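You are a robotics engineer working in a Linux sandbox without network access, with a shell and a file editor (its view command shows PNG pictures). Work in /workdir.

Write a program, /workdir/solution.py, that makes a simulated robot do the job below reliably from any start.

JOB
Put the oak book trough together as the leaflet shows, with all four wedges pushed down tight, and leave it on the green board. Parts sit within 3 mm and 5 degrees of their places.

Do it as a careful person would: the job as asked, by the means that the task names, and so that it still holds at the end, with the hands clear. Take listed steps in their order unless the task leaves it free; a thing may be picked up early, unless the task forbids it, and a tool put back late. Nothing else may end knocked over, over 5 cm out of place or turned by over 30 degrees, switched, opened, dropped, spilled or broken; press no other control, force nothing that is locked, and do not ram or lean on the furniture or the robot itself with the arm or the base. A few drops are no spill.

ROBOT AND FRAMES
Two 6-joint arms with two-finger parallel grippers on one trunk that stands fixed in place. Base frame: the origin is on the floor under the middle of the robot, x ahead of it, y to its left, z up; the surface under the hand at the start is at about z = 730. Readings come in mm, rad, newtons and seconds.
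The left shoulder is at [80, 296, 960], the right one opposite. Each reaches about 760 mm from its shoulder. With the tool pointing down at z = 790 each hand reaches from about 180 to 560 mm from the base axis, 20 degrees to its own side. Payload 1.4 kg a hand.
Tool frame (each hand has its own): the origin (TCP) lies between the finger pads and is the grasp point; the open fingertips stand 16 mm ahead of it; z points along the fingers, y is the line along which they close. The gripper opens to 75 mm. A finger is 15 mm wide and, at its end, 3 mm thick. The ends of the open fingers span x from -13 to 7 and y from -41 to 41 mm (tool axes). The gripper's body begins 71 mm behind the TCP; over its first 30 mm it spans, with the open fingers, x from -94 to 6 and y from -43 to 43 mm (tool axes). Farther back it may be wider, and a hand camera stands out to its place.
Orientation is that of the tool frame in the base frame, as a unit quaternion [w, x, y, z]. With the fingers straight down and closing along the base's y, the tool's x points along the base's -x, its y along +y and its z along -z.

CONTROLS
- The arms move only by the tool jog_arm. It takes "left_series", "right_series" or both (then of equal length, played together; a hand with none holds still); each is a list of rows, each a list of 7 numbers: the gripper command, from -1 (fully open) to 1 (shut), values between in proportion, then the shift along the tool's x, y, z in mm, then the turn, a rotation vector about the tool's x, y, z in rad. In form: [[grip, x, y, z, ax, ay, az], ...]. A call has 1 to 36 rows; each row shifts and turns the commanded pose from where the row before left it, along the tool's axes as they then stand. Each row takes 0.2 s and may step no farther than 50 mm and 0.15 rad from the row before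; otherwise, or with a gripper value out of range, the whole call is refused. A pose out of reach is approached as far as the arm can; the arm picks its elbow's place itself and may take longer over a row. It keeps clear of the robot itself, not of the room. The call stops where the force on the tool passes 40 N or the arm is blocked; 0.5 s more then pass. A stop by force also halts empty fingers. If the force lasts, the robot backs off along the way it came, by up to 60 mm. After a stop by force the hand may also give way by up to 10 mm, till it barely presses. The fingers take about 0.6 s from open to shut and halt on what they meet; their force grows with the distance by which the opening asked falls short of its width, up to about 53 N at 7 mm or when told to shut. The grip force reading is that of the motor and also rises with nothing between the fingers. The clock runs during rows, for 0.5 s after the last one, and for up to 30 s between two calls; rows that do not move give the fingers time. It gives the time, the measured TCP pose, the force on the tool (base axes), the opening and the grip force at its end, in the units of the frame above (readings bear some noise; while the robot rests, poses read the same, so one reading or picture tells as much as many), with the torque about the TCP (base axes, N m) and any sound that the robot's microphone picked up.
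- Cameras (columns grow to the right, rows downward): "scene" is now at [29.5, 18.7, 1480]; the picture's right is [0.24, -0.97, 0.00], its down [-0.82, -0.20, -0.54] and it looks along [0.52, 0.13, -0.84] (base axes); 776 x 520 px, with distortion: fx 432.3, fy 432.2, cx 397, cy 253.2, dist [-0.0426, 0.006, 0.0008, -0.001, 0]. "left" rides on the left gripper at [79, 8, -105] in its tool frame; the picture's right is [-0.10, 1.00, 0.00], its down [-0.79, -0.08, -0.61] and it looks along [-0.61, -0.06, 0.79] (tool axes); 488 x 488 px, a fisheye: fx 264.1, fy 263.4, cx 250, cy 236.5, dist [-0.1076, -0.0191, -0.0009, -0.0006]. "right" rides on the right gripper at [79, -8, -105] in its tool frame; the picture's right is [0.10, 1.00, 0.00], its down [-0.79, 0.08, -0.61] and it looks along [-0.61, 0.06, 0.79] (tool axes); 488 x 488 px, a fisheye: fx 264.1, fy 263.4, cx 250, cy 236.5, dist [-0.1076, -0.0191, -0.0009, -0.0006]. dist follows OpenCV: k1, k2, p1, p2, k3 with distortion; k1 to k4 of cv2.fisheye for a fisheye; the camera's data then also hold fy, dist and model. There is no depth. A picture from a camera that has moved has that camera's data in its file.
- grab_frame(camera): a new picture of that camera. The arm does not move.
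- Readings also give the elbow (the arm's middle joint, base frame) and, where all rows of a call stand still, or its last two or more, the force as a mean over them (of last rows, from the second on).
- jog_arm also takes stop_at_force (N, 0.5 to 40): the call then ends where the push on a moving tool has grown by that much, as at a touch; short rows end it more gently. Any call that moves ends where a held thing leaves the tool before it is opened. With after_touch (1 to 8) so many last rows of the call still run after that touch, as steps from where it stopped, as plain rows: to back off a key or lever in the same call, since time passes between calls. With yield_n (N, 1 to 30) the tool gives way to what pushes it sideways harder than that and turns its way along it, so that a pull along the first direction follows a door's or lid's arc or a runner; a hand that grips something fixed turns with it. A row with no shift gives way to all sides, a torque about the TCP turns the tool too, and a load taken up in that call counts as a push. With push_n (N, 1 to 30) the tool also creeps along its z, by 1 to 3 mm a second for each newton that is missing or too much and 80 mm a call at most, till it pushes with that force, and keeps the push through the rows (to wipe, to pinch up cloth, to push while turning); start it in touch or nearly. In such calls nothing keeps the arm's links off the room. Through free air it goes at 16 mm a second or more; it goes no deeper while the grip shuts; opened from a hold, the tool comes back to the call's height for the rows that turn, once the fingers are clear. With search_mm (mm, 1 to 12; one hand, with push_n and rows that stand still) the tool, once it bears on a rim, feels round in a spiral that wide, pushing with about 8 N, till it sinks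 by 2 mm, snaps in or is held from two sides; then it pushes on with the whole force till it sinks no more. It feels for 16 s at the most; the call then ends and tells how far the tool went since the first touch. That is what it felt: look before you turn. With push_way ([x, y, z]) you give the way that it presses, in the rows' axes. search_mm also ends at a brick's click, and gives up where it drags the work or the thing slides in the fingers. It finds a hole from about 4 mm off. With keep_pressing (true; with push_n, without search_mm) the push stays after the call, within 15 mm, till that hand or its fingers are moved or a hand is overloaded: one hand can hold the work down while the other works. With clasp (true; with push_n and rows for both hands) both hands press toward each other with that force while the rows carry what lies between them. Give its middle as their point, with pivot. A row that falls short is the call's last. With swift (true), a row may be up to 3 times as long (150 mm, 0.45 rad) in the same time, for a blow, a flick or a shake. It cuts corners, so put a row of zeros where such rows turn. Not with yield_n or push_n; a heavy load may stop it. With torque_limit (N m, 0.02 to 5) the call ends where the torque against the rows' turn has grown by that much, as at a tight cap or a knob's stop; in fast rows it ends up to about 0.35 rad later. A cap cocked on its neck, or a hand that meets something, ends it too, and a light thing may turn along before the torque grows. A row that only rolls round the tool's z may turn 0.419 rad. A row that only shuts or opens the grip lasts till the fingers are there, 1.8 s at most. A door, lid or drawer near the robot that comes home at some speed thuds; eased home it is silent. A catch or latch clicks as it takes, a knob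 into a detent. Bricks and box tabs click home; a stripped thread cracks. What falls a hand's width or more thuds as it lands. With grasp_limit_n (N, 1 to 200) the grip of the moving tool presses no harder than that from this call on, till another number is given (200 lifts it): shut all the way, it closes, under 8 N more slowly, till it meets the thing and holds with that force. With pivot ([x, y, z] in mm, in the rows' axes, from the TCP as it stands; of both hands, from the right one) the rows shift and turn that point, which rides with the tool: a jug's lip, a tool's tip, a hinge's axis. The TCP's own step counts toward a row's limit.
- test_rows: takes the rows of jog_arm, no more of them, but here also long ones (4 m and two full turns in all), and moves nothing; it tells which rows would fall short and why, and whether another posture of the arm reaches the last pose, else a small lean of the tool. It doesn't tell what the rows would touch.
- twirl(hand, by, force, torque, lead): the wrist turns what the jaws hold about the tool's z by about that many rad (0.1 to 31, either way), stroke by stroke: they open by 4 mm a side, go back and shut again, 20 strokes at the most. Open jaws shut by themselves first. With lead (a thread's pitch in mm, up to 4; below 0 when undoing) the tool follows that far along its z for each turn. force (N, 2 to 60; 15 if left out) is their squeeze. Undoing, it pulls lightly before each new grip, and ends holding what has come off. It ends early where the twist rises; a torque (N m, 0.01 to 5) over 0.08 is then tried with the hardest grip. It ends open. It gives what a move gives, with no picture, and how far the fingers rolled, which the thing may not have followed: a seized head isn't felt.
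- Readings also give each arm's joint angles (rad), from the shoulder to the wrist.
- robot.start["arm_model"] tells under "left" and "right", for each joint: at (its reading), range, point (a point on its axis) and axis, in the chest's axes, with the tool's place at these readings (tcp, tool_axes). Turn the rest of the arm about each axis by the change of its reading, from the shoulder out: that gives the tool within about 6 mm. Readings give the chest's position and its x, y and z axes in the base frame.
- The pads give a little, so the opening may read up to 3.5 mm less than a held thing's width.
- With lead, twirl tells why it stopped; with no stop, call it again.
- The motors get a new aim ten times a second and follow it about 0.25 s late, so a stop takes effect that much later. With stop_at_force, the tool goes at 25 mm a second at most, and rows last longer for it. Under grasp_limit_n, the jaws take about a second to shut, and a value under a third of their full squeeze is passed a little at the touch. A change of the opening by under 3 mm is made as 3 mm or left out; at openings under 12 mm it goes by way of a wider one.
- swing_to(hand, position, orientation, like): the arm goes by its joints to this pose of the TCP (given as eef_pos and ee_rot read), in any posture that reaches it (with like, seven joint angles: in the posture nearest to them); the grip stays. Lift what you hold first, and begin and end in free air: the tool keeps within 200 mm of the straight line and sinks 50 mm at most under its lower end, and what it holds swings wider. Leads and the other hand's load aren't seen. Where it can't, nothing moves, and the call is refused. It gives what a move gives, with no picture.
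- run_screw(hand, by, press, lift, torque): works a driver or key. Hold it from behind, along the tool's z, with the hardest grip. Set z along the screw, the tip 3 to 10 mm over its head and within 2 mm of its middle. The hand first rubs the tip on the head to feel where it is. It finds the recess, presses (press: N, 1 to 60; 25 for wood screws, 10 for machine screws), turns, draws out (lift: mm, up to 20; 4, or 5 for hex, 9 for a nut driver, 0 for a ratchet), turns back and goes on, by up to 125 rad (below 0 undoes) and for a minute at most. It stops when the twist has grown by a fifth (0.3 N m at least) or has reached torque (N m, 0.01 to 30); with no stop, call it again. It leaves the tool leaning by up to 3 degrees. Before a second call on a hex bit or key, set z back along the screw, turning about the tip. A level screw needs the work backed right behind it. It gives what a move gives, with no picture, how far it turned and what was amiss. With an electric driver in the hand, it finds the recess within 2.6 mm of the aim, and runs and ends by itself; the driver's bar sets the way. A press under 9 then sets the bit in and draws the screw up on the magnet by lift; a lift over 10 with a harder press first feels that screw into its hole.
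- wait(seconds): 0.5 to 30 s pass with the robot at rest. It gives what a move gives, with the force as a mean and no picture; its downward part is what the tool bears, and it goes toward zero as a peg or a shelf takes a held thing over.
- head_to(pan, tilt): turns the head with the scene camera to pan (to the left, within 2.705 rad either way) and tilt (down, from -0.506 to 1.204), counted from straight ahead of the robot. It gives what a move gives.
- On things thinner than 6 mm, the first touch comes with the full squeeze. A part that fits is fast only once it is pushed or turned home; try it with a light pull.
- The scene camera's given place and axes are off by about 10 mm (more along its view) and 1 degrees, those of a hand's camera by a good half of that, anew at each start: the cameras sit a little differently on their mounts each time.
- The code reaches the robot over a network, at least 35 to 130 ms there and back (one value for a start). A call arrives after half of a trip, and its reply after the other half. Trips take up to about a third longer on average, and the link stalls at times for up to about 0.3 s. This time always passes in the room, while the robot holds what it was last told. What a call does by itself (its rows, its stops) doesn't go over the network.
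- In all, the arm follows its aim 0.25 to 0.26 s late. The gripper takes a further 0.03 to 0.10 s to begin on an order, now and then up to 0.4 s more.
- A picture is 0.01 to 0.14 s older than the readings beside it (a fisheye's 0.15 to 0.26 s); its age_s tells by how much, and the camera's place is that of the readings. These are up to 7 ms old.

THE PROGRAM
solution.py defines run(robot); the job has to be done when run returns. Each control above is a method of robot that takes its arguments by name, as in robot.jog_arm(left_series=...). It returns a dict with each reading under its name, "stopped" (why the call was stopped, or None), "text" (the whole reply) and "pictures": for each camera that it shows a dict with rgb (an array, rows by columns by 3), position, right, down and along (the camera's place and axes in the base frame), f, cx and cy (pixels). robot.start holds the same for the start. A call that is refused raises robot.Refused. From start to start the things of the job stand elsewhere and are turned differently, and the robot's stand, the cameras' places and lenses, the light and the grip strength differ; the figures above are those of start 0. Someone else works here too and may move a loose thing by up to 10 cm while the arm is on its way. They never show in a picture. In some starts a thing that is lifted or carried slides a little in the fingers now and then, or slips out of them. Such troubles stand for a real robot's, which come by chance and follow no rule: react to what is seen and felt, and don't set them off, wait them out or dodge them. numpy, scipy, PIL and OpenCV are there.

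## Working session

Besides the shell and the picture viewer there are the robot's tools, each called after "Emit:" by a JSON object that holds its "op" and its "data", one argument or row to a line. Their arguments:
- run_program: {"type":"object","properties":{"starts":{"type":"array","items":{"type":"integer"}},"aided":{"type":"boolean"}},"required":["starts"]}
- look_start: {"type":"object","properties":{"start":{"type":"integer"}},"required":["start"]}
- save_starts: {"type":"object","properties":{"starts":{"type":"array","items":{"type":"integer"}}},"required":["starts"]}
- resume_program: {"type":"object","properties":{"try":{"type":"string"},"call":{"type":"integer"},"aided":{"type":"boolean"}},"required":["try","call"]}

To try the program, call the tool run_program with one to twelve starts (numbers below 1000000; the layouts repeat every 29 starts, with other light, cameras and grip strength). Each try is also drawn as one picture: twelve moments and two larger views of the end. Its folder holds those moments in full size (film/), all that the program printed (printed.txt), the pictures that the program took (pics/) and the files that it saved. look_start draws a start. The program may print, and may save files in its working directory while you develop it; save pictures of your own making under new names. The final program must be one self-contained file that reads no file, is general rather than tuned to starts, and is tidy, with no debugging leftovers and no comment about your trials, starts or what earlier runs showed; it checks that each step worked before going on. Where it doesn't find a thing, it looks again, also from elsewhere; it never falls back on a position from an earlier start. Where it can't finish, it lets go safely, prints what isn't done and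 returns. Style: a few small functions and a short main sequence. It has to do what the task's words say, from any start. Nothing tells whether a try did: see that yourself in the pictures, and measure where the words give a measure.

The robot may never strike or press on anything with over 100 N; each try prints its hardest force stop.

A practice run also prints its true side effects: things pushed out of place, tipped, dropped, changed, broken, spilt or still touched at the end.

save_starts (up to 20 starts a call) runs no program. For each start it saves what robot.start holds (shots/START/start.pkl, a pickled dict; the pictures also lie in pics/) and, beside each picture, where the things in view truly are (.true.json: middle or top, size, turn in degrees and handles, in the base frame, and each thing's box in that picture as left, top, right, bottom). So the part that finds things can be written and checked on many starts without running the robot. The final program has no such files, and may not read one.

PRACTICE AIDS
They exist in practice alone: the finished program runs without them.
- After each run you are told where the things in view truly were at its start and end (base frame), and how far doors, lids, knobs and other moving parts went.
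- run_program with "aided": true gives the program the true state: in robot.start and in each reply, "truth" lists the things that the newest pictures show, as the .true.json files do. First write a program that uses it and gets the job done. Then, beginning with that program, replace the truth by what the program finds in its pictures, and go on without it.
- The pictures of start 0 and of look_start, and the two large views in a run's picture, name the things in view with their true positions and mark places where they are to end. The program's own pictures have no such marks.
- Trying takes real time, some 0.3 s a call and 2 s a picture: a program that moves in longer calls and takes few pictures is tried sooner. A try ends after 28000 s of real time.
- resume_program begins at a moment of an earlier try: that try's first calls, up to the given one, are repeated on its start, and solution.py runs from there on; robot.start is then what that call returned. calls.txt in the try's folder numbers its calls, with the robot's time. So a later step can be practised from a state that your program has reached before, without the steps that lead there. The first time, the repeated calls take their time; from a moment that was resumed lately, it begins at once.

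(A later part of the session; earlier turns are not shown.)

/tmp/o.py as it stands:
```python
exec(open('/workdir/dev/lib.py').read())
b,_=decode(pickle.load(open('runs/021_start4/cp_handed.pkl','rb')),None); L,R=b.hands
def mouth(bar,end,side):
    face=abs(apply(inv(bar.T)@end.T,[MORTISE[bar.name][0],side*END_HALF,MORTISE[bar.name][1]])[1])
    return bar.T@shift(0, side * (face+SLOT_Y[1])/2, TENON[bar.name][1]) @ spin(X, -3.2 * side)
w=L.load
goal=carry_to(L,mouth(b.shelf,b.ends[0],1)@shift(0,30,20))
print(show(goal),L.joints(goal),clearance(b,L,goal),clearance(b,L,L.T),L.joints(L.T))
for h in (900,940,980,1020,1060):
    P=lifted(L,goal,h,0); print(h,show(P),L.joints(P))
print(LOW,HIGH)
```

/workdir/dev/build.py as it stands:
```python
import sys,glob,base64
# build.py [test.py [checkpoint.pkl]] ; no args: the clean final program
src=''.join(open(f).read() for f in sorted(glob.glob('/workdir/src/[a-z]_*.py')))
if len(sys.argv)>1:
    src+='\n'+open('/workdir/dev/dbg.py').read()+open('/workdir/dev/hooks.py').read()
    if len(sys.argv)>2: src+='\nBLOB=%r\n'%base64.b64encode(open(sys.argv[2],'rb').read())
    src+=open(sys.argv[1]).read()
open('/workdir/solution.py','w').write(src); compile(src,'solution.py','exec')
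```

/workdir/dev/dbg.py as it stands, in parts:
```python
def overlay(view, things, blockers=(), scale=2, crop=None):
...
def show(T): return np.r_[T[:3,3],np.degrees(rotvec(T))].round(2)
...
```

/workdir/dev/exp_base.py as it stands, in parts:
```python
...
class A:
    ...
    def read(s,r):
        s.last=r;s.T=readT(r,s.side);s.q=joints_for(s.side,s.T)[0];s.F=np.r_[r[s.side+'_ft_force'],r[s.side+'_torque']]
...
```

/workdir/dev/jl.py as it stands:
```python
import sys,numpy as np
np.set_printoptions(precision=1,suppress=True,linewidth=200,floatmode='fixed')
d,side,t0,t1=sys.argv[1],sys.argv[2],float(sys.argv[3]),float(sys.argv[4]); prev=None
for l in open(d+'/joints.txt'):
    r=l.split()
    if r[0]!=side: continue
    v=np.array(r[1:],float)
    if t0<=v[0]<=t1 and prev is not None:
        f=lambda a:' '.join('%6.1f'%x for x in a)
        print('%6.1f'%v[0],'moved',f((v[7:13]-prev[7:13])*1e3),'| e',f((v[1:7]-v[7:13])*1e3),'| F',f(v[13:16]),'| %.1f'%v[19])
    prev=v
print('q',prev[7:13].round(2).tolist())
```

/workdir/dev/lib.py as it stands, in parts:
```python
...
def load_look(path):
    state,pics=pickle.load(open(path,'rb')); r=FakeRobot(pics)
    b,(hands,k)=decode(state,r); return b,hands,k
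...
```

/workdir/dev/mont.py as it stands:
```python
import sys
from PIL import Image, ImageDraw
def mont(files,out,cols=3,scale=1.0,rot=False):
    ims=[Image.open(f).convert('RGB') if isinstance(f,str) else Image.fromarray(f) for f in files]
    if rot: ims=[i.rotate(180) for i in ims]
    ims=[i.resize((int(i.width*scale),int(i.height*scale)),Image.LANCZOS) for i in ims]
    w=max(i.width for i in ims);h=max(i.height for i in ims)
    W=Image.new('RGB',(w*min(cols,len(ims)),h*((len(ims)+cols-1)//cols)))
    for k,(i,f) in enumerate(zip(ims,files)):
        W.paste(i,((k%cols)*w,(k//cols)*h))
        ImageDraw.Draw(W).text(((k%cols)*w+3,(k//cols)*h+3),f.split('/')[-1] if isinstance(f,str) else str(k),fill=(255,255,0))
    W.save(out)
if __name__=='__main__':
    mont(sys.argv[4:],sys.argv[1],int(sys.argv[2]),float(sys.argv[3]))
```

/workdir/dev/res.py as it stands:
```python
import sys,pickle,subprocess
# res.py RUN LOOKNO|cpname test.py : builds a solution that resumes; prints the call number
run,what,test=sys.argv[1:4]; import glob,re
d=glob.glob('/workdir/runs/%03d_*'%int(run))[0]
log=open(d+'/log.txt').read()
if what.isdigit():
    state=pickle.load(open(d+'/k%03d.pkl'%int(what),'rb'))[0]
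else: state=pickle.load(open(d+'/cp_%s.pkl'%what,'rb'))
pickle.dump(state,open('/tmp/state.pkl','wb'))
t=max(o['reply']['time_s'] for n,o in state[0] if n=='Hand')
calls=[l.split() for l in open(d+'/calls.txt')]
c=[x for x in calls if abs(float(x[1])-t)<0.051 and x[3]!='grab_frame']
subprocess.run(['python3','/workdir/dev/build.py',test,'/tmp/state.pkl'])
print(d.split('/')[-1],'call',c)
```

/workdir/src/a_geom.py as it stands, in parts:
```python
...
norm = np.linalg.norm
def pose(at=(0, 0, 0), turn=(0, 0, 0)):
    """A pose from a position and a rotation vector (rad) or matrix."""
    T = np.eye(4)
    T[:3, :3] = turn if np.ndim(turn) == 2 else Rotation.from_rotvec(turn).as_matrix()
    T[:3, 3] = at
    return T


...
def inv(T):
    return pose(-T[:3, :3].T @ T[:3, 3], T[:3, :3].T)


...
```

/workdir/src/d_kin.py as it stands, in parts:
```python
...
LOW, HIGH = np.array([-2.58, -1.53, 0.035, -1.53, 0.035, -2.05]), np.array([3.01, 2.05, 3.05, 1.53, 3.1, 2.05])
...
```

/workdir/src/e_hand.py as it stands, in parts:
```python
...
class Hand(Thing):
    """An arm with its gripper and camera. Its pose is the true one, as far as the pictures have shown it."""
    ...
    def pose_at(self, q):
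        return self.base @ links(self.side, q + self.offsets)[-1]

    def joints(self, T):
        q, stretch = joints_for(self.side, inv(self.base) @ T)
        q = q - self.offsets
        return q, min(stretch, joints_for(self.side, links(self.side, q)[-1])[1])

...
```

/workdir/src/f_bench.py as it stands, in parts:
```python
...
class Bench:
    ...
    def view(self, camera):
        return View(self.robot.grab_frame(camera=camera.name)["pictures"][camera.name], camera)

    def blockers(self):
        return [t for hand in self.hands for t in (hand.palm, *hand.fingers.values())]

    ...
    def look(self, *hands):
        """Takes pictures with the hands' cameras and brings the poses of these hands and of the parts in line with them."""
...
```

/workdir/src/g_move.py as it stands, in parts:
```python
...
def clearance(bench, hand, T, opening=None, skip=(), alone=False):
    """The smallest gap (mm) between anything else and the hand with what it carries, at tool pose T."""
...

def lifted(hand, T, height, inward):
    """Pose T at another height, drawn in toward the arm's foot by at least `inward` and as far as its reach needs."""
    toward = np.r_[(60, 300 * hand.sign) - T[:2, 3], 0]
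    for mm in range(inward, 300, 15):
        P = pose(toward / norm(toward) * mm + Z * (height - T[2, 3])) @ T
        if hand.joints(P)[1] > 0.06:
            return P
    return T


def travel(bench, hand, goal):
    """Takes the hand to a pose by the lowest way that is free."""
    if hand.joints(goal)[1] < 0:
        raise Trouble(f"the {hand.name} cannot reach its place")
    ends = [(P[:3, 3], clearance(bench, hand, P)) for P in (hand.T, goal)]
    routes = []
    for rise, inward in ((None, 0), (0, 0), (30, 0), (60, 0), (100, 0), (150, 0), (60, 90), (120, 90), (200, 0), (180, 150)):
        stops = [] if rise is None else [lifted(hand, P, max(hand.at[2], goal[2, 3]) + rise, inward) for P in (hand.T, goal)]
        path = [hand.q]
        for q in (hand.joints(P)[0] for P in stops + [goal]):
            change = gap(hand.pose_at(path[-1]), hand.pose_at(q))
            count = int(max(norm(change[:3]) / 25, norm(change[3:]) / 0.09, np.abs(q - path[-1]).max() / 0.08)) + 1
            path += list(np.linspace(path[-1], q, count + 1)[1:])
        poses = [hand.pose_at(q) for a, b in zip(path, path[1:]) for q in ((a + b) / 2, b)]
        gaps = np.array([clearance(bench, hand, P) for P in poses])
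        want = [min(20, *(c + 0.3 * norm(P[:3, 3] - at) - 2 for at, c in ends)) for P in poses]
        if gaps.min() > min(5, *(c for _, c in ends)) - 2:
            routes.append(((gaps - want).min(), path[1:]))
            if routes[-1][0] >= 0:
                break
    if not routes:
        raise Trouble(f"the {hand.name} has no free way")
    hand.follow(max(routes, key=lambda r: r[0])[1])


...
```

```bash
cd /workdir; python3 - <<'EOF'
p='src/g_move.py'; s=open(p).read()
old=s[s.index("def lifted"):s.index("def travel")]
new='''def lifted(hand, T, height, inward):
    """Joint angles that come near pose T at another height, drawn in by at least `inward` and as far as the reach needs."""
    toward = np.r_[(60, 300 * hand.sign) - T[:2, 3], 0]
    for mm in range(inward, 300, 15):
        q = hand.joints(pose(toward / norm(toward) * mm + Z * (height - T[2, 3])) @ T)[0]
        if q[2] > 0.6:
            break
    return q.clip(LOW + 0.06, HIGH - 0.06)


'''
s=s.replace(old,new)
s=s.replace("for q in (hand.joints(P)[0] for P in stops + [goal]):","for q in stops + [hand.joints(goal)[0]]:")
open(p,'w').write(s)
EOF
cat >> /tmp/o.py <<'EOF'
def fol(self,path):
    for q in path:
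        P=self.pose_at(q); W=P@inv(self.T)@w.T
        print(show(P)[:3], 'tip in end', show(inv(b.ends[0].T)@W)[:3], '%.1f'%clearance(b,self,P))
Hand.follow=fol
sed_=time.time(); travel(b,L,goal); print(time.time()-sed_)
EOF
sed -i '/^for h in/,+1d' /tmp/o.py; python3 /tmp/o.py; python3 dev/res.py 21 handed /tmp/t4.py
```

```text
[455.26 240.16 877.97  89.85  87.69 -54.23] (array([-0.18,  0.78,  1.38,  1.38,  0.46, -1.97]), np.float64(0.07299255412721584)) 18.353713072504092 7.705449614136816 (array([ 0.71,  0.57,  1.93, -0.32,  0.78, -0.4 ]), np.float64(0.741196797519828))
[-2.58 -1.53  0.04 -1.53  0.04 -2.05] [3.01 2.05 3.05 1.53 3.1  2.05]
[ 356.96 -107.17  889.5 ] tip in end [-122.89 -304.17   99.65] 20.6
[349.06 -95.22 901.49] tip in end [-130.76 -291.45  110.84] 33.0
[340.48 -83.06 912.37] tip in end [-139.31 -278.58  120.91] 45.9
[331.28 -70.76 922.09] tip in end [-148.46 -265.64  129.8 ] 60.1
[321.51 -58.38 930.64] tip in end [-158.17 -252.69  137.51] 75.1
[311.25 -46.01 937.97] tip in end [-168.37 -239.81  144.01] 89.4
[323.57 -31.49 931.11] tip in end [-155.12 -223.53  136.04] 82.2
[334.67 -16.4  924.88] tip in end [-143.3  -206.78  128.75] 75.6
[344.55  -0.86 919.29] tip in end [-132.9  -189.7   122.15] 69.8
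[353.22  14.99 914.36] tip in end [-123.88 -172.44  116.26] 64.7
[360.71  31.04 910.1 ] tip in end [-116.2  -155.12  111.06] 60.3
[367.06  47.19 906.52] tip in end [-109.79 -137.88  106.56] 56.7
[372.33  63.32 903.61] tip in end [-104.59 -120.83  102.76] 53.7
[376.56  79.36 901.4 ] tip in end [-100.52 -104.05   99.66] 51.5
[379.82  95.21 899.87] tip in end [-97.5  -87.64  97.26] 50.0
[382.18 110.81 899.04] tip in end [-95.45 -71.68  95.56] 49.1
[383.73 126.1  898.89] tip in end [-94.25 -56.22  94.55] 42.5
[384.53 141.02 899.43] tip in end [-93.83 -41.3   94.24] 32.2
[384.68 155.54 900.66] tip in end [-94.07 -26.97  94.63] 31.7
[384.25 169.65 902.55] tip in end [-94.87 -13.25  95.71] 33.0
[383.34 183.31 905.12] tip in end [-96.13  -0.13  97.47] 35.1
[382.04 196.53 908.33] tip in end [-97.74  12.39  99.92] 38.0
[380.41 209.33 912.19] tip in end [-99.61  24.32 103.04] 41.6
[378.54 221.71 916.67] tip in end [-101.63   35.7   106.82] 45.7
[376.51 233.72 921.75] tip in end [-103.72   46.58  111.26] 50.4
[374.38 245.38 927.42] tip in end [-105.79   57.01  116.34] 55.5
[372.22 256.76 933.64] tip in end [-107.76   67.06  122.03] 61.1
[390.19 254.93 924.61] tip in end [-89.03  64.37 113.29] 50.1
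[407.59 252.34 914.48] tip in end [-70.88  60.84 103.51] 45.4
[424.29 249.   903.3 ] tip in end [-53.43  56.47  92.71] 39.9
[440.22 244.93 891.11] tip in end [-36.76  51.31  80.96] 30.8
[455.26 240.16 877.97] tip in end [-20.98  45.37  68.3 ] 18.4
0.6234972476959229
021_start4 call [['182', '218.7', 's', 'jog_arm']]
```

Emit:
{"op": "resume_program", "data": {
  "try": "021_start4",
  "call": 182,
  "aided": true
}}

```text
start 4: the program ran to its end; ended at 327 s after 94 calls; force stops 0; side effects: none; picture: runs/024_start4/film.png
truly, at the start (base frame, mm): green board top [444.0, -24.0, 740.0], turned -90.0 degrees; trough shelf middle [479.0, -24.0, 749.0], turned -90.0 degrees; trough rail middle [339.0, -24.0, 762.0], turned -90.0 degrees; trough end middle [475.0, 221.0, 808.0], turned -90.0 degrees; dark wedge middle [384.0, -359.0, 777.0], turned -90.0 degrees; dark wedge middle [424.0, -359.0, 777.0], turned -90.0 degrees; trough end middle [474.0, -269.0, 808.0], turned -90.0 degrees; dark wedge middle [464.0, -359.0, 777.0], turned -90.0 degrees; dark wedge middle [504.0, -359.0, 777.0], turned -90.0 degrees; wedge block middle [444.0, -359.0, 755.0], turned -90.0 degrees; split spindle middle [564.0, -635.0, 812.0], turned -90.0 degrees; turned knob middle [575.0, -712.0, 923.0], turned -90.0 degrees; split spindle middle [616.0, -635.0, 812.0], turned 10.0 degrees; spindle middle [575.0, -760.0, 826.0], turned -90.0 degrees; spindle block middle [590.0, -635.0, 741.0], turned -90.0 degrees; top rail middle [575.0, -830.0, 896.0], turned -90.0 degrees
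truly, at the end (base frame, mm): green board top [444.0, -24.0, 740.0], turned -90.0 degrees; trough shelf middle [465.0, 46.0, 767.0], turned -87.0 degrees; trough rail middle [339.0, -24.0, 762.0], turned -90.0 degrees; trough end middle [481.0, 162.0, 809.0], turned -87.0 degrees; dark wedge middle [459.0, 180.0, 779.0], turned -87.0 degrees; trough end middle [474.0, -269.0, 808.0], turned -90.0 degrees; dark wedge middle [464.0, -359.0, 777.0], turned -90.0 degrees; dark wedge middle [504.0, -359.0, 777.0], turned -90.0 degrees; book trough parts board middle [444.0, -24.0, 735.0], turned -90.0 degrees; wedge block middle [444.0, -359.0, 755.0], turned -90.0 degrees; book trough leaflet middle [749.0, 7.0, 863.0], turned -85.0 degrees
```

```bash
cd /workdir; cat runs/024_start4/log.txt | cut -c1-260; python3 dev/jl.py runs/024_start4 left 0 400
```

```text
shelf in end [ -25.77 -120.26   33.22    2.68   -0.52   -1.75]
  look 0 t=227 (1.0s) 0.84 l[ 2.8 -3.2 -2.   0.1 -0.1 -0.7] s0.68/59 r0.57/70 e0.89/259 w0.93/97
    misfit [ 3.57 33.03 12.12  1.22  0.05 -0.86]
  look 1 t=230 (0.8s) 0.84 l[-1.1  2.  -0.1 -0.4 -0.   0.3] s0.71/63 r0.66/71 e0.88/319 w0.88/103
    misfit [-3.41  8.56 -1.08  0.81  0.58 -0.1 ]
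  look 2 t=240 (0.8s) 0.86 l[-0.3  0.4  0.3 -0.1  0.1  0.3] s0.62/71 r0.84/70 e0.91/297 w0.84/103
    misfit [ 0.05  2.59 -1.45  0.65  0.41  0.67]
  look 3 t=249 (0.8s) 0.85 l[-0.1  0.8 -0.1 -0.  -0.   0.1] s0.58/71 r0.81/69 e0.91/298 w0.82/102
    misfit [ 0.17  1.82 -1.15  0.31  1.06  1.29]
  look 4 t=258 (0.8s) 0.86 l[-0.4  1.2 -0.4 -0.1  0.   0.2] s0.60/70 r0.80/70 e0.92/325 w0.82/99
    misfit [ 0.62  1.35 -3.13  0.34  0.56  1.  ]
  look 5 t=266 (0.4s) 0.88 l[-0.3 -0.  -0.1 -0.1 -0.   0.1] s0.68/68 r0.86/70 e0.92/321 w0.86/99
    misfit [-1.26  0.26 -3.15 -0.13  1.09  1.45]
  look 6 t=275 (0.9s) 0.87 l[-0.2  0.3  0.2  0.1 -0.   0.3] s0.88/64 r0.81/74 e0.90/299 w0.80/108
    misfit [-0.76  7.67 -1.46  3.66  0.53  2.03]
shelf in end [ -24.18 -119.02   43.84   -1.92   -0.06   -1.  ]
checkpoint lined t= 285.8
up 1
    misfit [-0.53  3.02 -2.12  1.84  0.34  0.24]
up -1
    misfit [-0.49  1.42 -2.44  1.89  0.1  -0.09]
up -3
    misfit [-0.21  1.75 -2.16  1.89  0.1  -0.09]
up -5
    misfit [-0.6   1.34 -6.44  1.72 -0.13 -0.46]
  look 7 t=299 (0.5s) 0.90 l[ 0.4  4.6 -0.5 -0.2 -0.   0.1] s0.88/60 r0.95/57 e0.92/329 w0.79/91
    misfit [ 0.65  7.05 -7.28  1.53 -0.21 -0.86]
checkpoint entered t= 298.6
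  look 8 t=302 (0.6s) 0.87 l[-0.3  1.1  0.3 -0.  -0.1  0.3] s0.78/55 r0.93/61 e0.90/322 w0.68/74
    misfit [  0.68   7.57 -22.21   1.05  -0.27  -0.17]
shelf in end [ -25.81 -118.72   42.98   -1.45   -0.1    -1.8 ] [-2.5, 0.0, 1.7]
  look 9 t=305 (0.8s) 0.86 l[ 3.   1.4  0.5  0.4  0.4 -0.9] s0.65/66 r0.97/62 e0.88/284 w0.81/63
    misfit [  0.72  -1.52 -36.62  -5.46   0.07  -0.65]
shelf in end [ -25.07 -119.64   40.07   -0.13   -0.19   -1.34] [-3.1, 0.0, 2.9]
  look 10 t=309 (0.6s) 0.88 l[-2.5  3.1  0.9 -0.6  0.1  0.8] s0.67/66 r0.90/70 e0.91/285 w0.88/64
    misfit [  0.94  -0.64 -36.9   -4.69   0.03   0.67]
shelf in end [ -25.41 -119.5    43.98   -1.97   -0.16   -1.48] [3.1, 5.9, 3.1]
checkpoint down t= 308.6
time_s: 308.6
left_eef_pos: [455.9, 198.3, 825.8]
left_ee_rot: [0.369, 0.581, 0.61, -0.393]
left_ft_force: [3.1, 5.9, 3.1]
left_torque: [-0.24, -0.07, -0.09]
left_opening: 6.8
left_finger_force: 56.1
left_joint angles: [-0.077, 0.771, 0.0, 1.63, 0.918, 0.442, -1.712]
left_elbow: [264.2, 316.1, 1148.9]
right_eef_pos: [360.7, -165.4, 891.1]
right_ee_rot: [-0.242, 0.636, 0.668, 0.302]
right_ft_force: [0.4, -0.3, 0.2]
right_torque: [-0.03, -0.01, -0.04]
right_opening: 22.1
right_finger_force: 0.0
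right_joint angles: [-0.051, 0.298, 0.0, 2.21, 0.595, 0.777, 1.489]
right_elbow: [158.0, -304.8, 1212.0]
left joints allow a turn about the tool's z of: [0.349, -3.84]
chest position: [0.1, -0.0, 960.0]
chest axes: [[1.0, 0.0, 0.0001], [0.0, 1.0, 0.0], [-0.0001, 0.0, 1.0]]
head pan, tilt: [0.03, 0.873]
6 time_s: 312.6
left_eef_pos: [456.2, 198.3, 825.2]
left_ee_rot: [0.369, 0.579, 0.612, -0.393]
left_ft_force: [1.4, 5.3, 8.5]
left_mean force: [2.42, 6.11, 6.85]
left_torque: [-0.04, 0.01, -0.14]
left_opening: 6.8
left_finger_force: 56.1
left_joint angles: [-0.077, 0.771, 0.0, 1.634, 0.908, 0.44, -1.702]
left_elbow: [264.2, 316.1, 1148.9]
right_eef_pos: [360.7, -165.4, 891.1]
right_ee_rot: [-0.241, 0.636, 0.667, 0.303]
right_ft_force: [0.8, 0.1, -0.6]
right_mean force: [0.66, 0.02, -0.65]
right_torque: [0.02, -0.05, 0.02]
right_opening: 22.1
right_finger_force: 0.1
right_joint angles: [-0.051, 0.298, 0.0, 2.21, 0.595, 0.777, 1.489]
right_elbow: [158.0, -304.8, 1212.0]
left joints allow a turn about the tool's z of: [0.349, -3.84]
chest position: [0.0, 0.1, 960.0]
chest axes: [[1.0, 0.0, 0.0002], [0.0, 1.0, -0.0001], [-0.0002, 0.0001, 1.0]]
head pan, tilt: [0.03, 0.873]
  look 11 t=313 (0.5s) 0.86 l[-0.3 -0.2  0.1 -0.1  0.1  0.1] s0.61/66 r0.90/69 e0.88/284 w0.87/63
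    misfit [  0.9   -0.7  -37.35  -4.78   0.19   1.03]
shelf in end [ -25.36 -119.51   43.99   -1.95   -0.12   -1.45] end [473.33 191.18 741.29   7.95   0.24   1.43] grasp [  0.24   4.27  65.65  90.19  89.72 -52.46]
12 time_s: 315.3
left_eef_pos: [456.4, 198.1, 823.9]
left_ee_rot: [0.372, 0.576, 0.613, -0.393]
left_ft_force: [-2.3, 4.8, 12.7]
left_mean force: [-0.47, 5.92, 10.94]
left_torque: [0.11, 0.04, -0.18]
left_opening: 6.8
left_finger_force: 55.8
left_joint angles: [-0.079, 0.773, 0.0, 1.642, 0.89, 0.433, -1.691]
left_elbow: [264.2, 316.1, 1148.9]
right_eef_pos: [360.7, -165.4, 891.1]
right_ee_rot: [-0.241, 0.636, 0.667, 0.303]
right_ft_force: [1.0, -1.1, -0.6]
right_mean force: [0.54, -0.11, -0.69]
right_torque: [-0.01, 0.01, 0.01]
right_opening: 22.1
right_finger_force: 0.1
right_joint angles: [-0.051, 0.298, 0.0, 2.21, 0.595, 0.777, 1.489]
right_elbow: [158.0, -304.8, 1212.0]
left joints allow a turn about the tool's z of: [0.349, -3.84]
chest position: [0.0, -0.0, 960.0]
chest axes: [[1.0, 0.0, 0.0002], [0.0, 1.0, 0.0], [-0.0002, 0.0, 1.0]]
head pan, tilt: [0.03, 0.873]
  look 12 t=315 (0.6s) 0.85 l[ 0.1  0.3  0.5 -0.1  0.  -0.1] s0.58/66 r0.94/71 e0.89/281 w0.78/65
    misfit [  1.07  -0.75 -38.19  -5.11   0.21   1.31]
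shelf in end [ -25.5  -119.55   43.71   -1.82   -0.12   -1.5 ] end [473.61 190.92 741.29   7.82   0.24   1.55] grasp [  0.27   4.22  65.69  90.17  89.64 -52.43]
20 time_s: 318.2
left_eef_pos: [459.7, 194.7, 820.7]
left_ee_rot: [0.394, 0.56, 0.606, -0.405]
left_ft_force: [-3.9, 5.5, 18.6]
left_mean force: [-3.46, 5.78, 16.06]
left_torque: [0.27, 0.0, -0.17]
left_opening: 6.8
left_finger_force: 56.3
left_joint angles: [-0.084, 0.794, 0.0, 1.655, 0.841, 0.374, -1.679]
left_elbow: [268.0, 317.9, 1145.0]
right_eef_pos: [360.7, -165.4, 891.1]
right_ee_rot: [-0.241, 0.636, 0.667, 0.303]
right_ft_force: [0.5, 0.6, -0.9]
right_mean force: [0.46, 0.0, -0.38]
right_torque: [-0.01, -0.02, 0.02]
right_opening: 22.1
right_finger_force: 0.0
right_joint angles: [-0.051, 0.298, 0.0, 2.21, 0.595, 0.777, 1.489]
right_elbow: [157.1, -304.9, 1211.8]
left joints allow a turn about the tool's z of: [0.349, -3.84]
chest position: [-0.1, 0.1, 960.0]
chest axes: [[1.0, 0.0, 0.0004], [0.0, 1.0, -0.0001], [-0.0004, 0.0001, 1.0]]
head pan, tilt: [0.03, 0.873]
  look 13 t=318 (0.7s) 0.86 l[-3.1  1.7  1.1 -0.2 -0.1 -0. ] s0.74/66 r0.86/76 e0.89/300 w0.78/68
    misfit [  1.15  -3.41 -40.14  -7.91  -0.14   2.02]
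shelf in end [ -27.2  -118.79   42.61   -1.29   -0.12   -2.31] end [474.43 188.94 741.16   7.29   0.22   2.7 ] grasp [  0.38   3.49  65.68  89.7   89.06 -52.76]
28 time_s: 321.1
left_eef_pos: [464.7, 188.8, 815.1]
left_ee_rot: [0.426, 0.533, 0.592, -0.428]
left_ft_force: [-7.2, 7.6, 24.2]
left_mean force: [-5.11, 6.86, 21.75]
left_torque: [0.25, 0.01, -0.15]
left_opening: 6.8
left_finger_force: 55.9
left_joint angles: [-0.093, 0.843, 0.0, 1.655, 0.789, 0.276, -1.669]
left_elbow: [275.9, 320.1, 1136.0]
right_eef_pos: [360.8, -165.5, 891.3]
right_ee_rot: [-0.241, 0.636, 0.667, 0.303]
right_ft_force: [0.3, -1.4, -1.0]
right_mean force: [0.54, -0.28, -0.43]
right_torque: [-0.03, -0.02, 0.01]
right_opening: 22.1
right_finger_force: 0.0
right_joint angles: [-0.051, 0.298, 0.0, 2.21, 0.595, 0.777, 1.489]
right_elbow: [157.1, -304.9, 1211.8]
left joints allow a turn about the tool's z of: [0.349, -3.84]
chest position: [-0.2, 0.1, 960.0]
chest axes: [[1.0, 0.0, 0.0005], [0.0, 1.0, -0.0001], [-0.0005, 0.0001, 1.0]]
head pan, tilt: [0.03, 0.873]
  look 14 t=321 (1.0s) 0.88 l[-5.3  2.6  1.6  0.2  0.   0.6] s0.79/61 r0.94/86 e0.89/301 w0.76/67
    misfit [  2.01  -4.12 -43.75 -11.47  -0.55   2.3 ]
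shelf in end [ -28.98 -120.94   42.59   -1.36   -0.01   -2.97] end [474.78 185.94 741.68   7.35   0.19   5.14] grasp [  0.55   1.62  65.18  88.4   88.08 -54.21]
release left hand
  look 15 t=327 (0.7s) 0.87 l[ 0.9  1.3 -5.4  0.8 -0.5 -0.7] s0.87/67 r0.96/77 e0.88/267 w0.56/43
    misfit [  0.91  -5.88 -41.23 -12.64  -0.12  -3.19]
 229.9 moved   58.8  -51.9  129.0 -181.5  -19.5  130.8 | e   -1.7   -7.4   -1.1    6.1  -10.3   -2.6 | F    1.8    0.4   -0.6 | 6.8
 232.4 moved   13.5    2.7    8.6  -26.8   -1.4   19.6 | e    1.6   -5.2    5.0  -11.1   -5.3    5.7 | F    2.0    1.6    0.8 | 6.8
 233.4 moved    2.3   -3.2    5.9   -9.7   -2.1   -3.8 | e    0.5   -1.7   -3.5    8.4   -0.3  -10.6 | F    2.3    1.2   -0.1 | 6.8
 234.4 moved    0.5    1.2   -1.9    1.1   -1.2   -3.3 | e   -0.4   -6.2    4.4   -2.1   -2.6   -2.3 | F    1.6    0.5   -0.1 | 6.8
 235.4 moved    2.0   -6.1    4.4  -12.1   -4.5    3.2 | e   -1.8   -0.1   -1.9   11.1    0.2   -5.8 | F    0.9    1.0   -0.4 | 6.8
 236.4 moved    0.2    1.2    3.3   -7.9    1.5   17.8 | e   -0.1   -1.6   -0.8    7.3    1.7   -9.6 | F   -0.3    0.1    0.4 | 6.8
 237.4 moved   -0.4   -4.8   -1.5   -1.4   -0.9    7.6 | e    0.6   -2.4    4.0    0.7    2.2   -3.6 | F   -2.0   -0.3    0.0 | 6.8
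 238.3 moved   -0.4   -2.6    3.8   -5.8    0.3    7.6 | e    0.5    1.7   -1.3    5.2    0.6   -3.7 | F   -3.6   -1.4    0.9 | 6.8
 239.3 moved   -0.6   -0.8    1.5   -2.8   -2.2    2.1 | e    0.7   -0.0    1.0    2.2    1.7    0.3 | F   -0.4    0.3   -0.5 | 6.8
 240.3 moved   -1.7    2.1   -2.9    4.8   -0.3    0.8 | e    1.8   -3.0    5.4   -5.3    0.7    4.5 | F    1.5    0.8    0.7 | 6.8
 242.2 moved    2.8   -0.5    0.8   -2.4   -0.3    0.7 | e    1.0   -0.4    1.7    1.8   -1.0   -1.9 | F    1.9    2.1    0.9 | 6.8
 243.1 moved   -0.7   -2.2    3.3   -5.2   -1.7    5.0 | e    1.0    1.3   -0.8    4.7   -0.7   -1.8 | F    1.0    0.5   -0.2 | 6.8
 244.1 moved    0.4   -0.2    0.8   -2.8   -3.5    9.6 | e   -0.0   -0.7    1.7    2.3    1.1   -5.7 | F    1.3    1.6    0.1 | 6.8
 245.1 moved   -0.4    2.1   -2.2    1.0   -1.9   -3.0 | e    0.8   -3.0    4.7   -1.5    3.6    0.5 | F    1.2    1.1    0.2 | 6.8
 246.0 moved    0.0   -0.2   -0.7    0.7    2.0    2.1 | e    0.3   -0.6    3.2   -1.2    0.7    0.4 | F    0.8   -0.7    0.0 | 6.8
 247.0 moved    0.0   -0.5    1.2   -2.0   -0.9    2.4 | e    0.3   -0.4    1.3    1.5    1.6   -0.6 | F   -1.7   -0.1    0.3 | 6.8
 248.0 moved    0.4   -1.8    2.9   -5.4   -0.5    6.5 | e   -0.1    1.0   -0.4    4.9    2.1   -5.1 | F    0.2    0.3    0.4 | 6.8
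 248.9 moved   -0.4    2.3   -3.9    4.2    0.3    1.3 | e    0.8   -3.2    6.4   -4.7    2.5   -1.9 | F    0.5    0.5    1.1 | 6.8
 250.8 moved    4.2    0.4   -0.4   -7.0    0.4   -1.3 | e   -0.9   -1.3    2.9    6.5    1.6   -1.0 | F    3.7    1.8    0.8 | 6.8
 251.8 moved   -0.5    2.2   -2.4    4.6   -0.8   -3.5 | e    0.6   -3.1    5.0    2.1    6.9    1.2 | F    2.2    0.6    1.3 | 6.8
 252.8 moved   -0.0   -0.1    1.2    6.2   -0.5    2.0 | e    0.1   -0.8    1.3    0.4    5.2   -4.2 | F   -2.1   -0.9    0.4 | 6.8
 253.7 moved    1.2   -1.5    2.8   -4.1   -0.3   -7.0 | e   -1.2    0.6   -0.3    4.2    6.4   -1.9 | F   -0.2   -0.3    1.0 | 6.8
 254.7 moved   -1.4   -0.3   -0.5    0.9    9.0    3.4 | e    1.4   -0.6    3.0   -0.7   -0.9   -3.6 | F    0.6    0.4    1.1 | 6.8
 255.7 moved    0.0   -0.3    0.8   -1.2   -3.8   -0.2 | e    0.1   -0.6    1.7    1.4   -1.9   -2.4 | F    0.7    0.3    1.0 | 6.8
 256.6 moved    0.4   -0.1    2.7   -5.4   -2.3   -3.1 | e   -0.4   -0.8   -0.2    5.5    0.5    0.6 | F    3.2    1.2    1.1 | 6.8
 257.6 moved    1.0   -0.7    2.2   -4.9    0.8    6.7 | e   -1.0   -0.1    0.4    5.1    0.4   -1.0 | F    0.5    0.9   -1.0 | 6.8
 259.5 moved   -0.6    3.0   -3.1    6.7   -4.5   -5.5 | e    0.7   -3.9    5.6   -2.8    1.1    3.4 | F    1.4    1.4   -0.1 | 6.8
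 260.4 moved   -0.1   -3.4    5.8  -11.0   -0.9    8.7 | e    0.2    2.5   -3.2   10.4    0.8   -6.6 | F    2.9    1.7    0.9 | 6.8
 261.4 moved    0.1   -1.5    2.6   -3.5   -1.5    1.4 | e   -0.0    0.6   -0.1    6.8    1.9   -4.6 | F    2.7    1.6    0.0 | 6.8
 262.4 moved    1.1    1.1    2.6    1.4    0.5    1.2 | e   -1.0   -2.0   -0.1    3.8    1.6   -4.4 | F    2.6    1.6    0.6 | 6.8
 263.4 moved   -0.1   -6.5    7.2  -20.6    0.1    7.5 | e    0.2   -1.1   -4.7   22.4    4.4  -10.7 | F    4.0    2.6   -0.3 | 6.8
 264.4 moved   -0.3    1.8   -1.4    2.6    0.3   11.3 | e    0.4   -2.7    4.0    6.6    2.5  -10.3 | F    1.2    1.1   -0.7 | 6.8
 265.3 moved   -0.7    1.1   -2.0   11.6   -1.0   -2.6 | e    0.8   -7.9    4.5   -3.7    2.9   -2.4 | F    1.0    0.9   -0.1 | 6.8
 266.3 moved    0.0    0.2   -1.1    2.5    0.1   -7.6 | e    0.0   -8.8    3.6   -2.0    1.6   -4.1 | F    0.6    0.3   -1.7 | 6.8
 267.9 moved   -0.3  -15.3    6.7  -10.9   -0.6    2.0 | e    0.4    5.3   -4.2   11.4    2.5  -10.7 | F    2.7    1.5   -0.3 | 6.8
 268.9 moved   -0.1    1.5   -1.3    3.2   -0.9   -2.4 | e    1.9   -3.4    3.8    2.6    5.5   -3.4 | F    4.4    1.3    1.0 | 6.8
 269.8 moved    6.3    0.3   -0.5   -3.4    8.7    9.7 | e   -2.8   -2.1    3.1    4.7   -0.9   -9.4 | F    2.9    2.2    0.2 | 6.8
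 270.8 moved    0.5    1.4   -2.0    1.9    2.5   -3.3 | e   -0.6   -3.2    4.5   -0.6    2.7   -3.4 | F    2.1    2.7    0.2 | 6.8
 271.8 moved   -0.0   -3.0    4.1  -10.4   -0.0    4.1 | e   -0.1    1.2   -1.5   11.7    3.0   -7.9 | F    0.8    0.5    0.4 | 6.8
 272.8 moved   -1.0    1.2   -1.5    2.3    0.2   -2.1 | e    0.9   -3.0    4.1    5.6    2.8   -4.8 | F    4.2    2.1    0.5 | 6.8
 273.7 moved    1.0    1.2   -2.3    4.4    0.3   -1.0 | e   -1.1   -3.0    4.9    5.0    1.2   -5.9 | F    2.5    1.8   -0.1 | 6.8
 274.8 moved   -0.8    2.0   -2.8   11.1    1.0  -10.5 | e    0.7   -3.9    5.3   -3.8    2.0    3.6 | F   -0.7    0.4   -0.3 | 6.8
 277.9 moved  -10.7   51.5  -59.5  102.6  -22.0 -123.9 | e    2.6    6.2   -5.2   17.6  -28.9   -9.0 | F   -3.8   -1.1    0.2 | 6.8
 278.9 moved    2.9   -2.1    1.7    1.0    0.8    0.9 | e    5.2    0.2    0.8    3.3  -19.9    0.1 | F   -3.2   -0.4   -0.7 | 6.8
 279.9 moved    4.0   -0.9    1.8   -4.9   -1.5    8.0 | e    3.9   -0.9    0.6    5.6  -15.3   -4.2 | F    0.5    1.9    0.3 | 6.8
 280.9 moved    0.2    0.9   -1.2    1.1   -0.4    1.3 | e    5.3   -2.7    3.6   -0.4  -12.6   -0.4 | F    3.0    2.2   -0.9 | 6.8
 281.9 moved    0.5    0.1    0.1   -1.3   -0.2    1.2 | e    5.6   -2.0    2.4    2.0  -12.6   -0.5 | F   -0.8    0.8   -0.8 | 6.8
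 282.8 moved    0.3   -0.6    1.4   -2.5   -1.1    2.8 | e    6.2   -1.2    1.0    3.2  -11.2   -0.4 | F    0.7    2.3    0.4 | 6.8
 283.8 moved    0.8   -0.1   -0.8    2.3    2.2   -1.3 | e    5.3   -1.7    3.2   -1.6  -13.7    3.8 | F    2.6    2.5    0.4 | 6.8
 284.8 moved    0.4   -1.4    9.4  -15.8    0.2    8.9 | e    5.4   -0.4   -7.0   16.5  -12.5   -7.1 | F    5.3    2.9    0.3 | 6.8
 285.8 moved   -0.5    1.4   -0.9   -0.7   -2.1    4.2 | e    3.8   -3.2    3.3    1.5  -15.0   -2.3 | F    1.0    2.0   -0.1 | 6.8
 287.8 moved   -0.2    1.3   -1.5   -1.1   -0.3    7.4 | e    3.5   -3.2    4.0    1.8  -15.5   -6.4 | F   -1.2    0.6    0.1 | 6.8
 288.8 moved    0.4   -1.5    1.9   -3.6    0.4    4.3 | e    2.9   -0.4    0.6    4.4  -16.7   -6.0 | F    0.3    1.3   -0.2 | 6.8
 289.8 moved   -0.2    0.6   -0.3   -1.2   -0.9    1.9 | e    3.5   -2.4    2.7    1.9  -14.9   -6.0 | F   -1.7   -0.3   -0.9 | 6.8
 290.7 moved    4.7   -0.7    1.5   -2.3    0.6   -2.7 | e    2.0   -1.2    1.0    3.0   -9.0   -4.1 | F    0.8    1.8   -0.1 | 6.8
 291.7 moved   -0.2    0.7   -0.8    0.5    0.1   -0.5 | e    3.2   -2.5    3.2    0.3   -5.5   -3.5 | F    4.1    2.9    0.1 | 6.8
 292.7 moved   -0.3    0.0    0.5    0.1    0.1   -0.6 | e    3.3   -1.9    2.0    0.8   -6.0   -3.4 | F    0.2    0.9    0.1 | 6.8
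 293.6 moved    0.0    0.3   -0.6    0.2   -0.0    0.1 | e    3.0   -2.2    3.1    0.6   -6.1   -4.1 | F   -2.1   -0.4   -0.7 | 6.8
 294.6 moved    0.3   -0.0   -0.5   -0.1   -0.1    0.6 | e    2.7   -1.8    2.9    0.9   -5.9   -4.7 | F   -4.3   -1.3   -0.3 | 6.8
 295.6 moved   -1.0    0.7   -2.0    3.3    0.3   -2.2 | e    4.0   -2.6    4.5   -2.4   -5.6   -1.9 | F   -5.8   -1.7    0.2 | 6.8
 296.6 moved   -1.1   13.2   -1.4    6.0   -0.4  -22.9 | e    4.2   -6.9    3.9   -5.2   -6.2    9.5 | F    0.3    0.9   -0.8 | 6.8
 297.6 moved   -0.1   -3.3    5.0   -6.8   -0.7    3.1 | e    3.1    0.2   -2.6    7.4   -6.8   -7.3 | F    1.6    1.0    0.1 | 6.8
 298.6 moved    0.5    1.3   -2.1    1.0   -0.4    1.9 | e    2.5   -4.4    4.5   -0.3   -7.2   -4.6 | F    0.9    1.1    0.6 | 6.8
 302.2 moved   -1.8   21.8   31.6  -65.7   -9.8   14.4 | e    7.9    2.5   15.5  -22.6  -17.0    8.4 | F   -2.5    0.0    1.7 | 6.8
 305.2 moved   -0.6   32.0   25.2  -63.7  -13.9   10.9 | e   11.6   12.9    4.3  -17.7   -2.9    1.4 | F   -3.1    0.0    2.9 | 6.8
 308.6 moved   25.3  -54.6   69.5 -133.3   36.3  121.7 | e   13.6    2.5   19.6  -36.9   48.7   14.3 | F    3.1    5.9    3.1 | 6.8
 312.6 moved   -0.0   -0.5    3.4   -9.9   -0.5   11.1 | e   13.6    3.0   16.2  -27.0   49.2    3.2 | F    1.4    5.3    8.5 | 6.8
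 315.3 moved   -1.0   -1.2   11.0  -21.2   -5.9   12.4 | e   14.7    4.2    5.2   -5.8   55.1   -9.2 | F   -2.3    4.8   12.7 | 6.8
 318.2 moved   -6.6   22.5   10.2  -43.5  -59.1   10.6 | e   21.3  -18.2   -5.0   37.7  114.2  -19.8 | F   -3.9    5.5   18.6 | 6.8
 321.1 moved   -7.5   49.9   -0.6  -51.3  -97.7    8.8 | e   28.7  -68.2   -4.5   89.0  212.0  -28.5 | F   -7.2    7.6   24.2 | 6.8
 323.0 moved   -2.3    5.5   -5.8   11.7  -17.8   -8.8 | e    2.3   -5.5    5.8  -11.7   17.8    8.8 | F    1.3    1.5    0.3 | 6.8
 324.2 moved   -0.0   -0.7    0.6    1.6   -2.2   -1.5 | e    3.0   -7.1   -0.6    2.4   -7.4   -1.2 | F    2.3    3.7   -1.4 | 6.8
 325.5 moved   -0.7    1.3   -2.5    3.8    0.1   -2.7 | e    3.7   -8.4    1.9   -1.4   -7.5    1.5 | F    1.4    0.6   -0.8 | 21.8
 327.3 moved -107.0   57.5 -167.4  417.7   20.8 -331.7 | e    2.7    5.7   -0.9    3.9    4.2   -6.8 | F    2.2    1.5    0.2 | 21.8
q [-0.2, 0.91, 1.48, 1.23, 0.28, -2.02]
```

```bash
cd /workdir/runs/024_start4; python3 ../../dev/mont.py /tmp/m.png 3 0.62 v001_left.jpg v006_left.jpg v007_left.jpg v010_left.jpg v014_left.jpg v015_left.jpg
```

```text
(no output)
```

View /tmp/m.png

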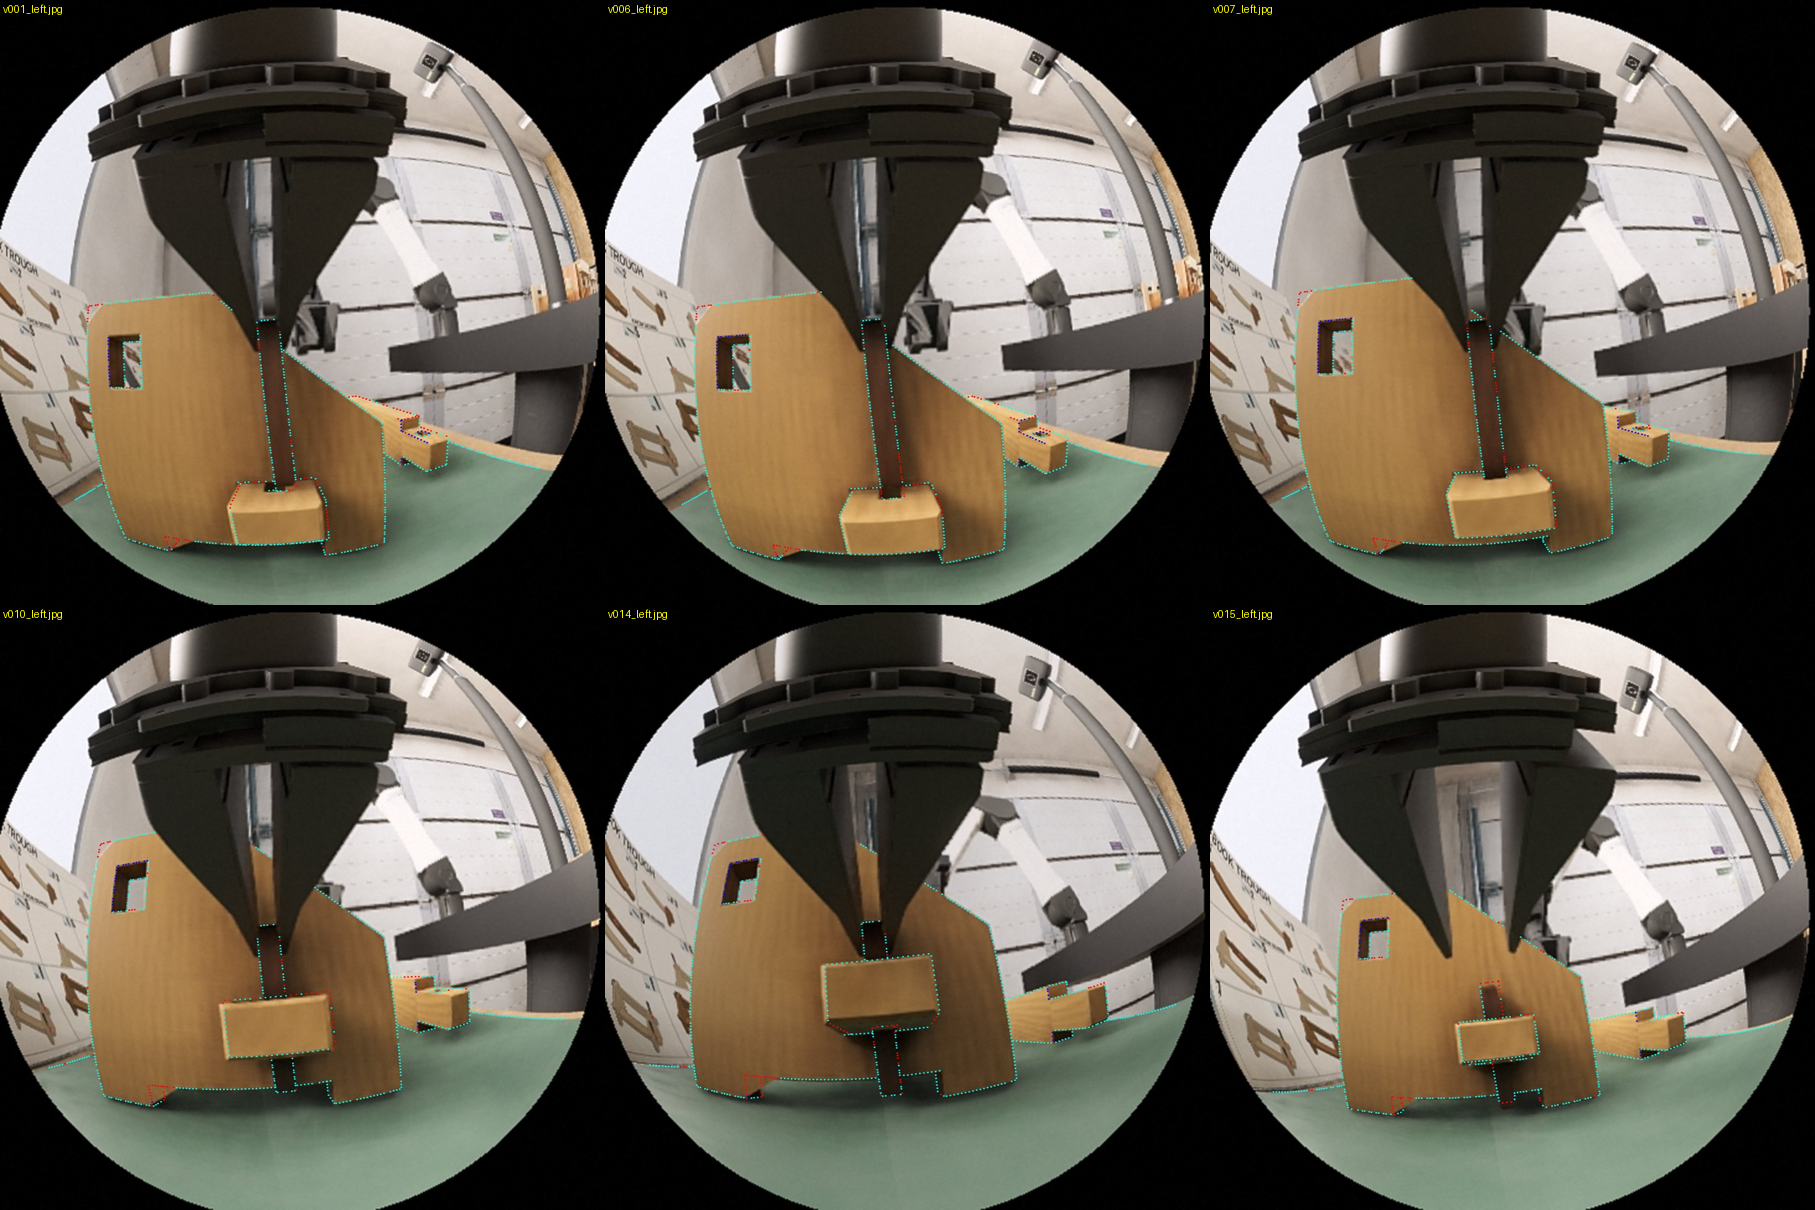

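View /workdir/runs/024_start4/film.png

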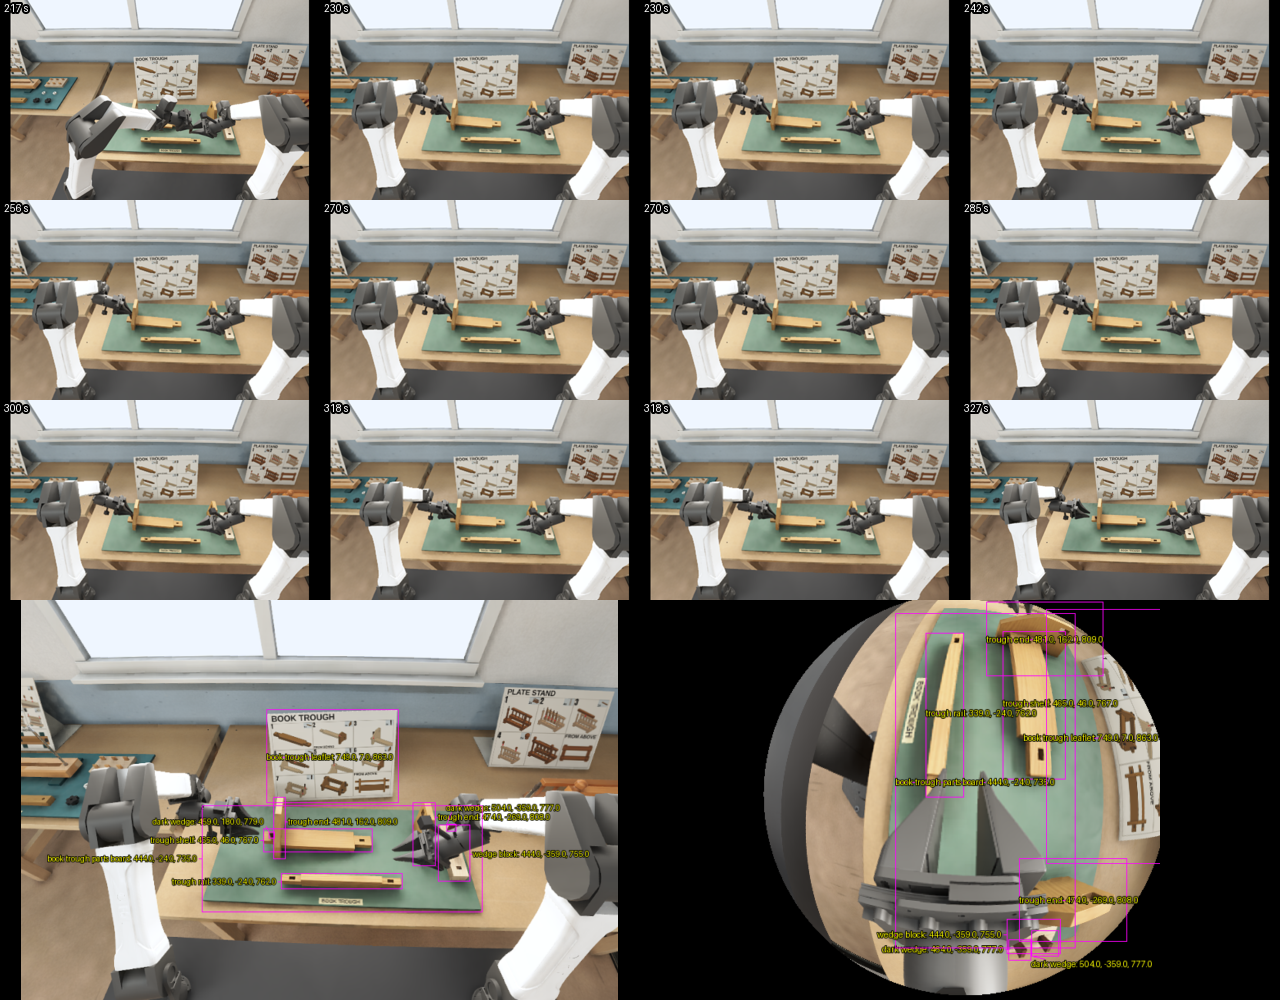

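```bash
cd /workdir; cat > /tmp/o.py <<'EOF'
exec(open('/workdir/dev/lib.py').read())
ims=[]
for k,crop in ((0,(130,330,330,470)),(1,(130,330,330,470)),(15,(130,270,330,430)),(15,(60,190,180,310))):
    b,hands,_=load_look('runs/024_start4/k%03d.pkl'%k); b.look(*hands)
    v=b.view(hands[0].camera)
    im=overlay(v,[b.board]+b.parts,b.blockers(),5)[::-1,::-1]
    ims.append(np.ascontiguousarray(im[crop[1]*5:crop[3]*5,crop[0]*5:crop[2]*5]))
mont(ims,'/tmp/a.png',2)
EOF
python3 /tmp/o.py
```

```text
(no output)
```

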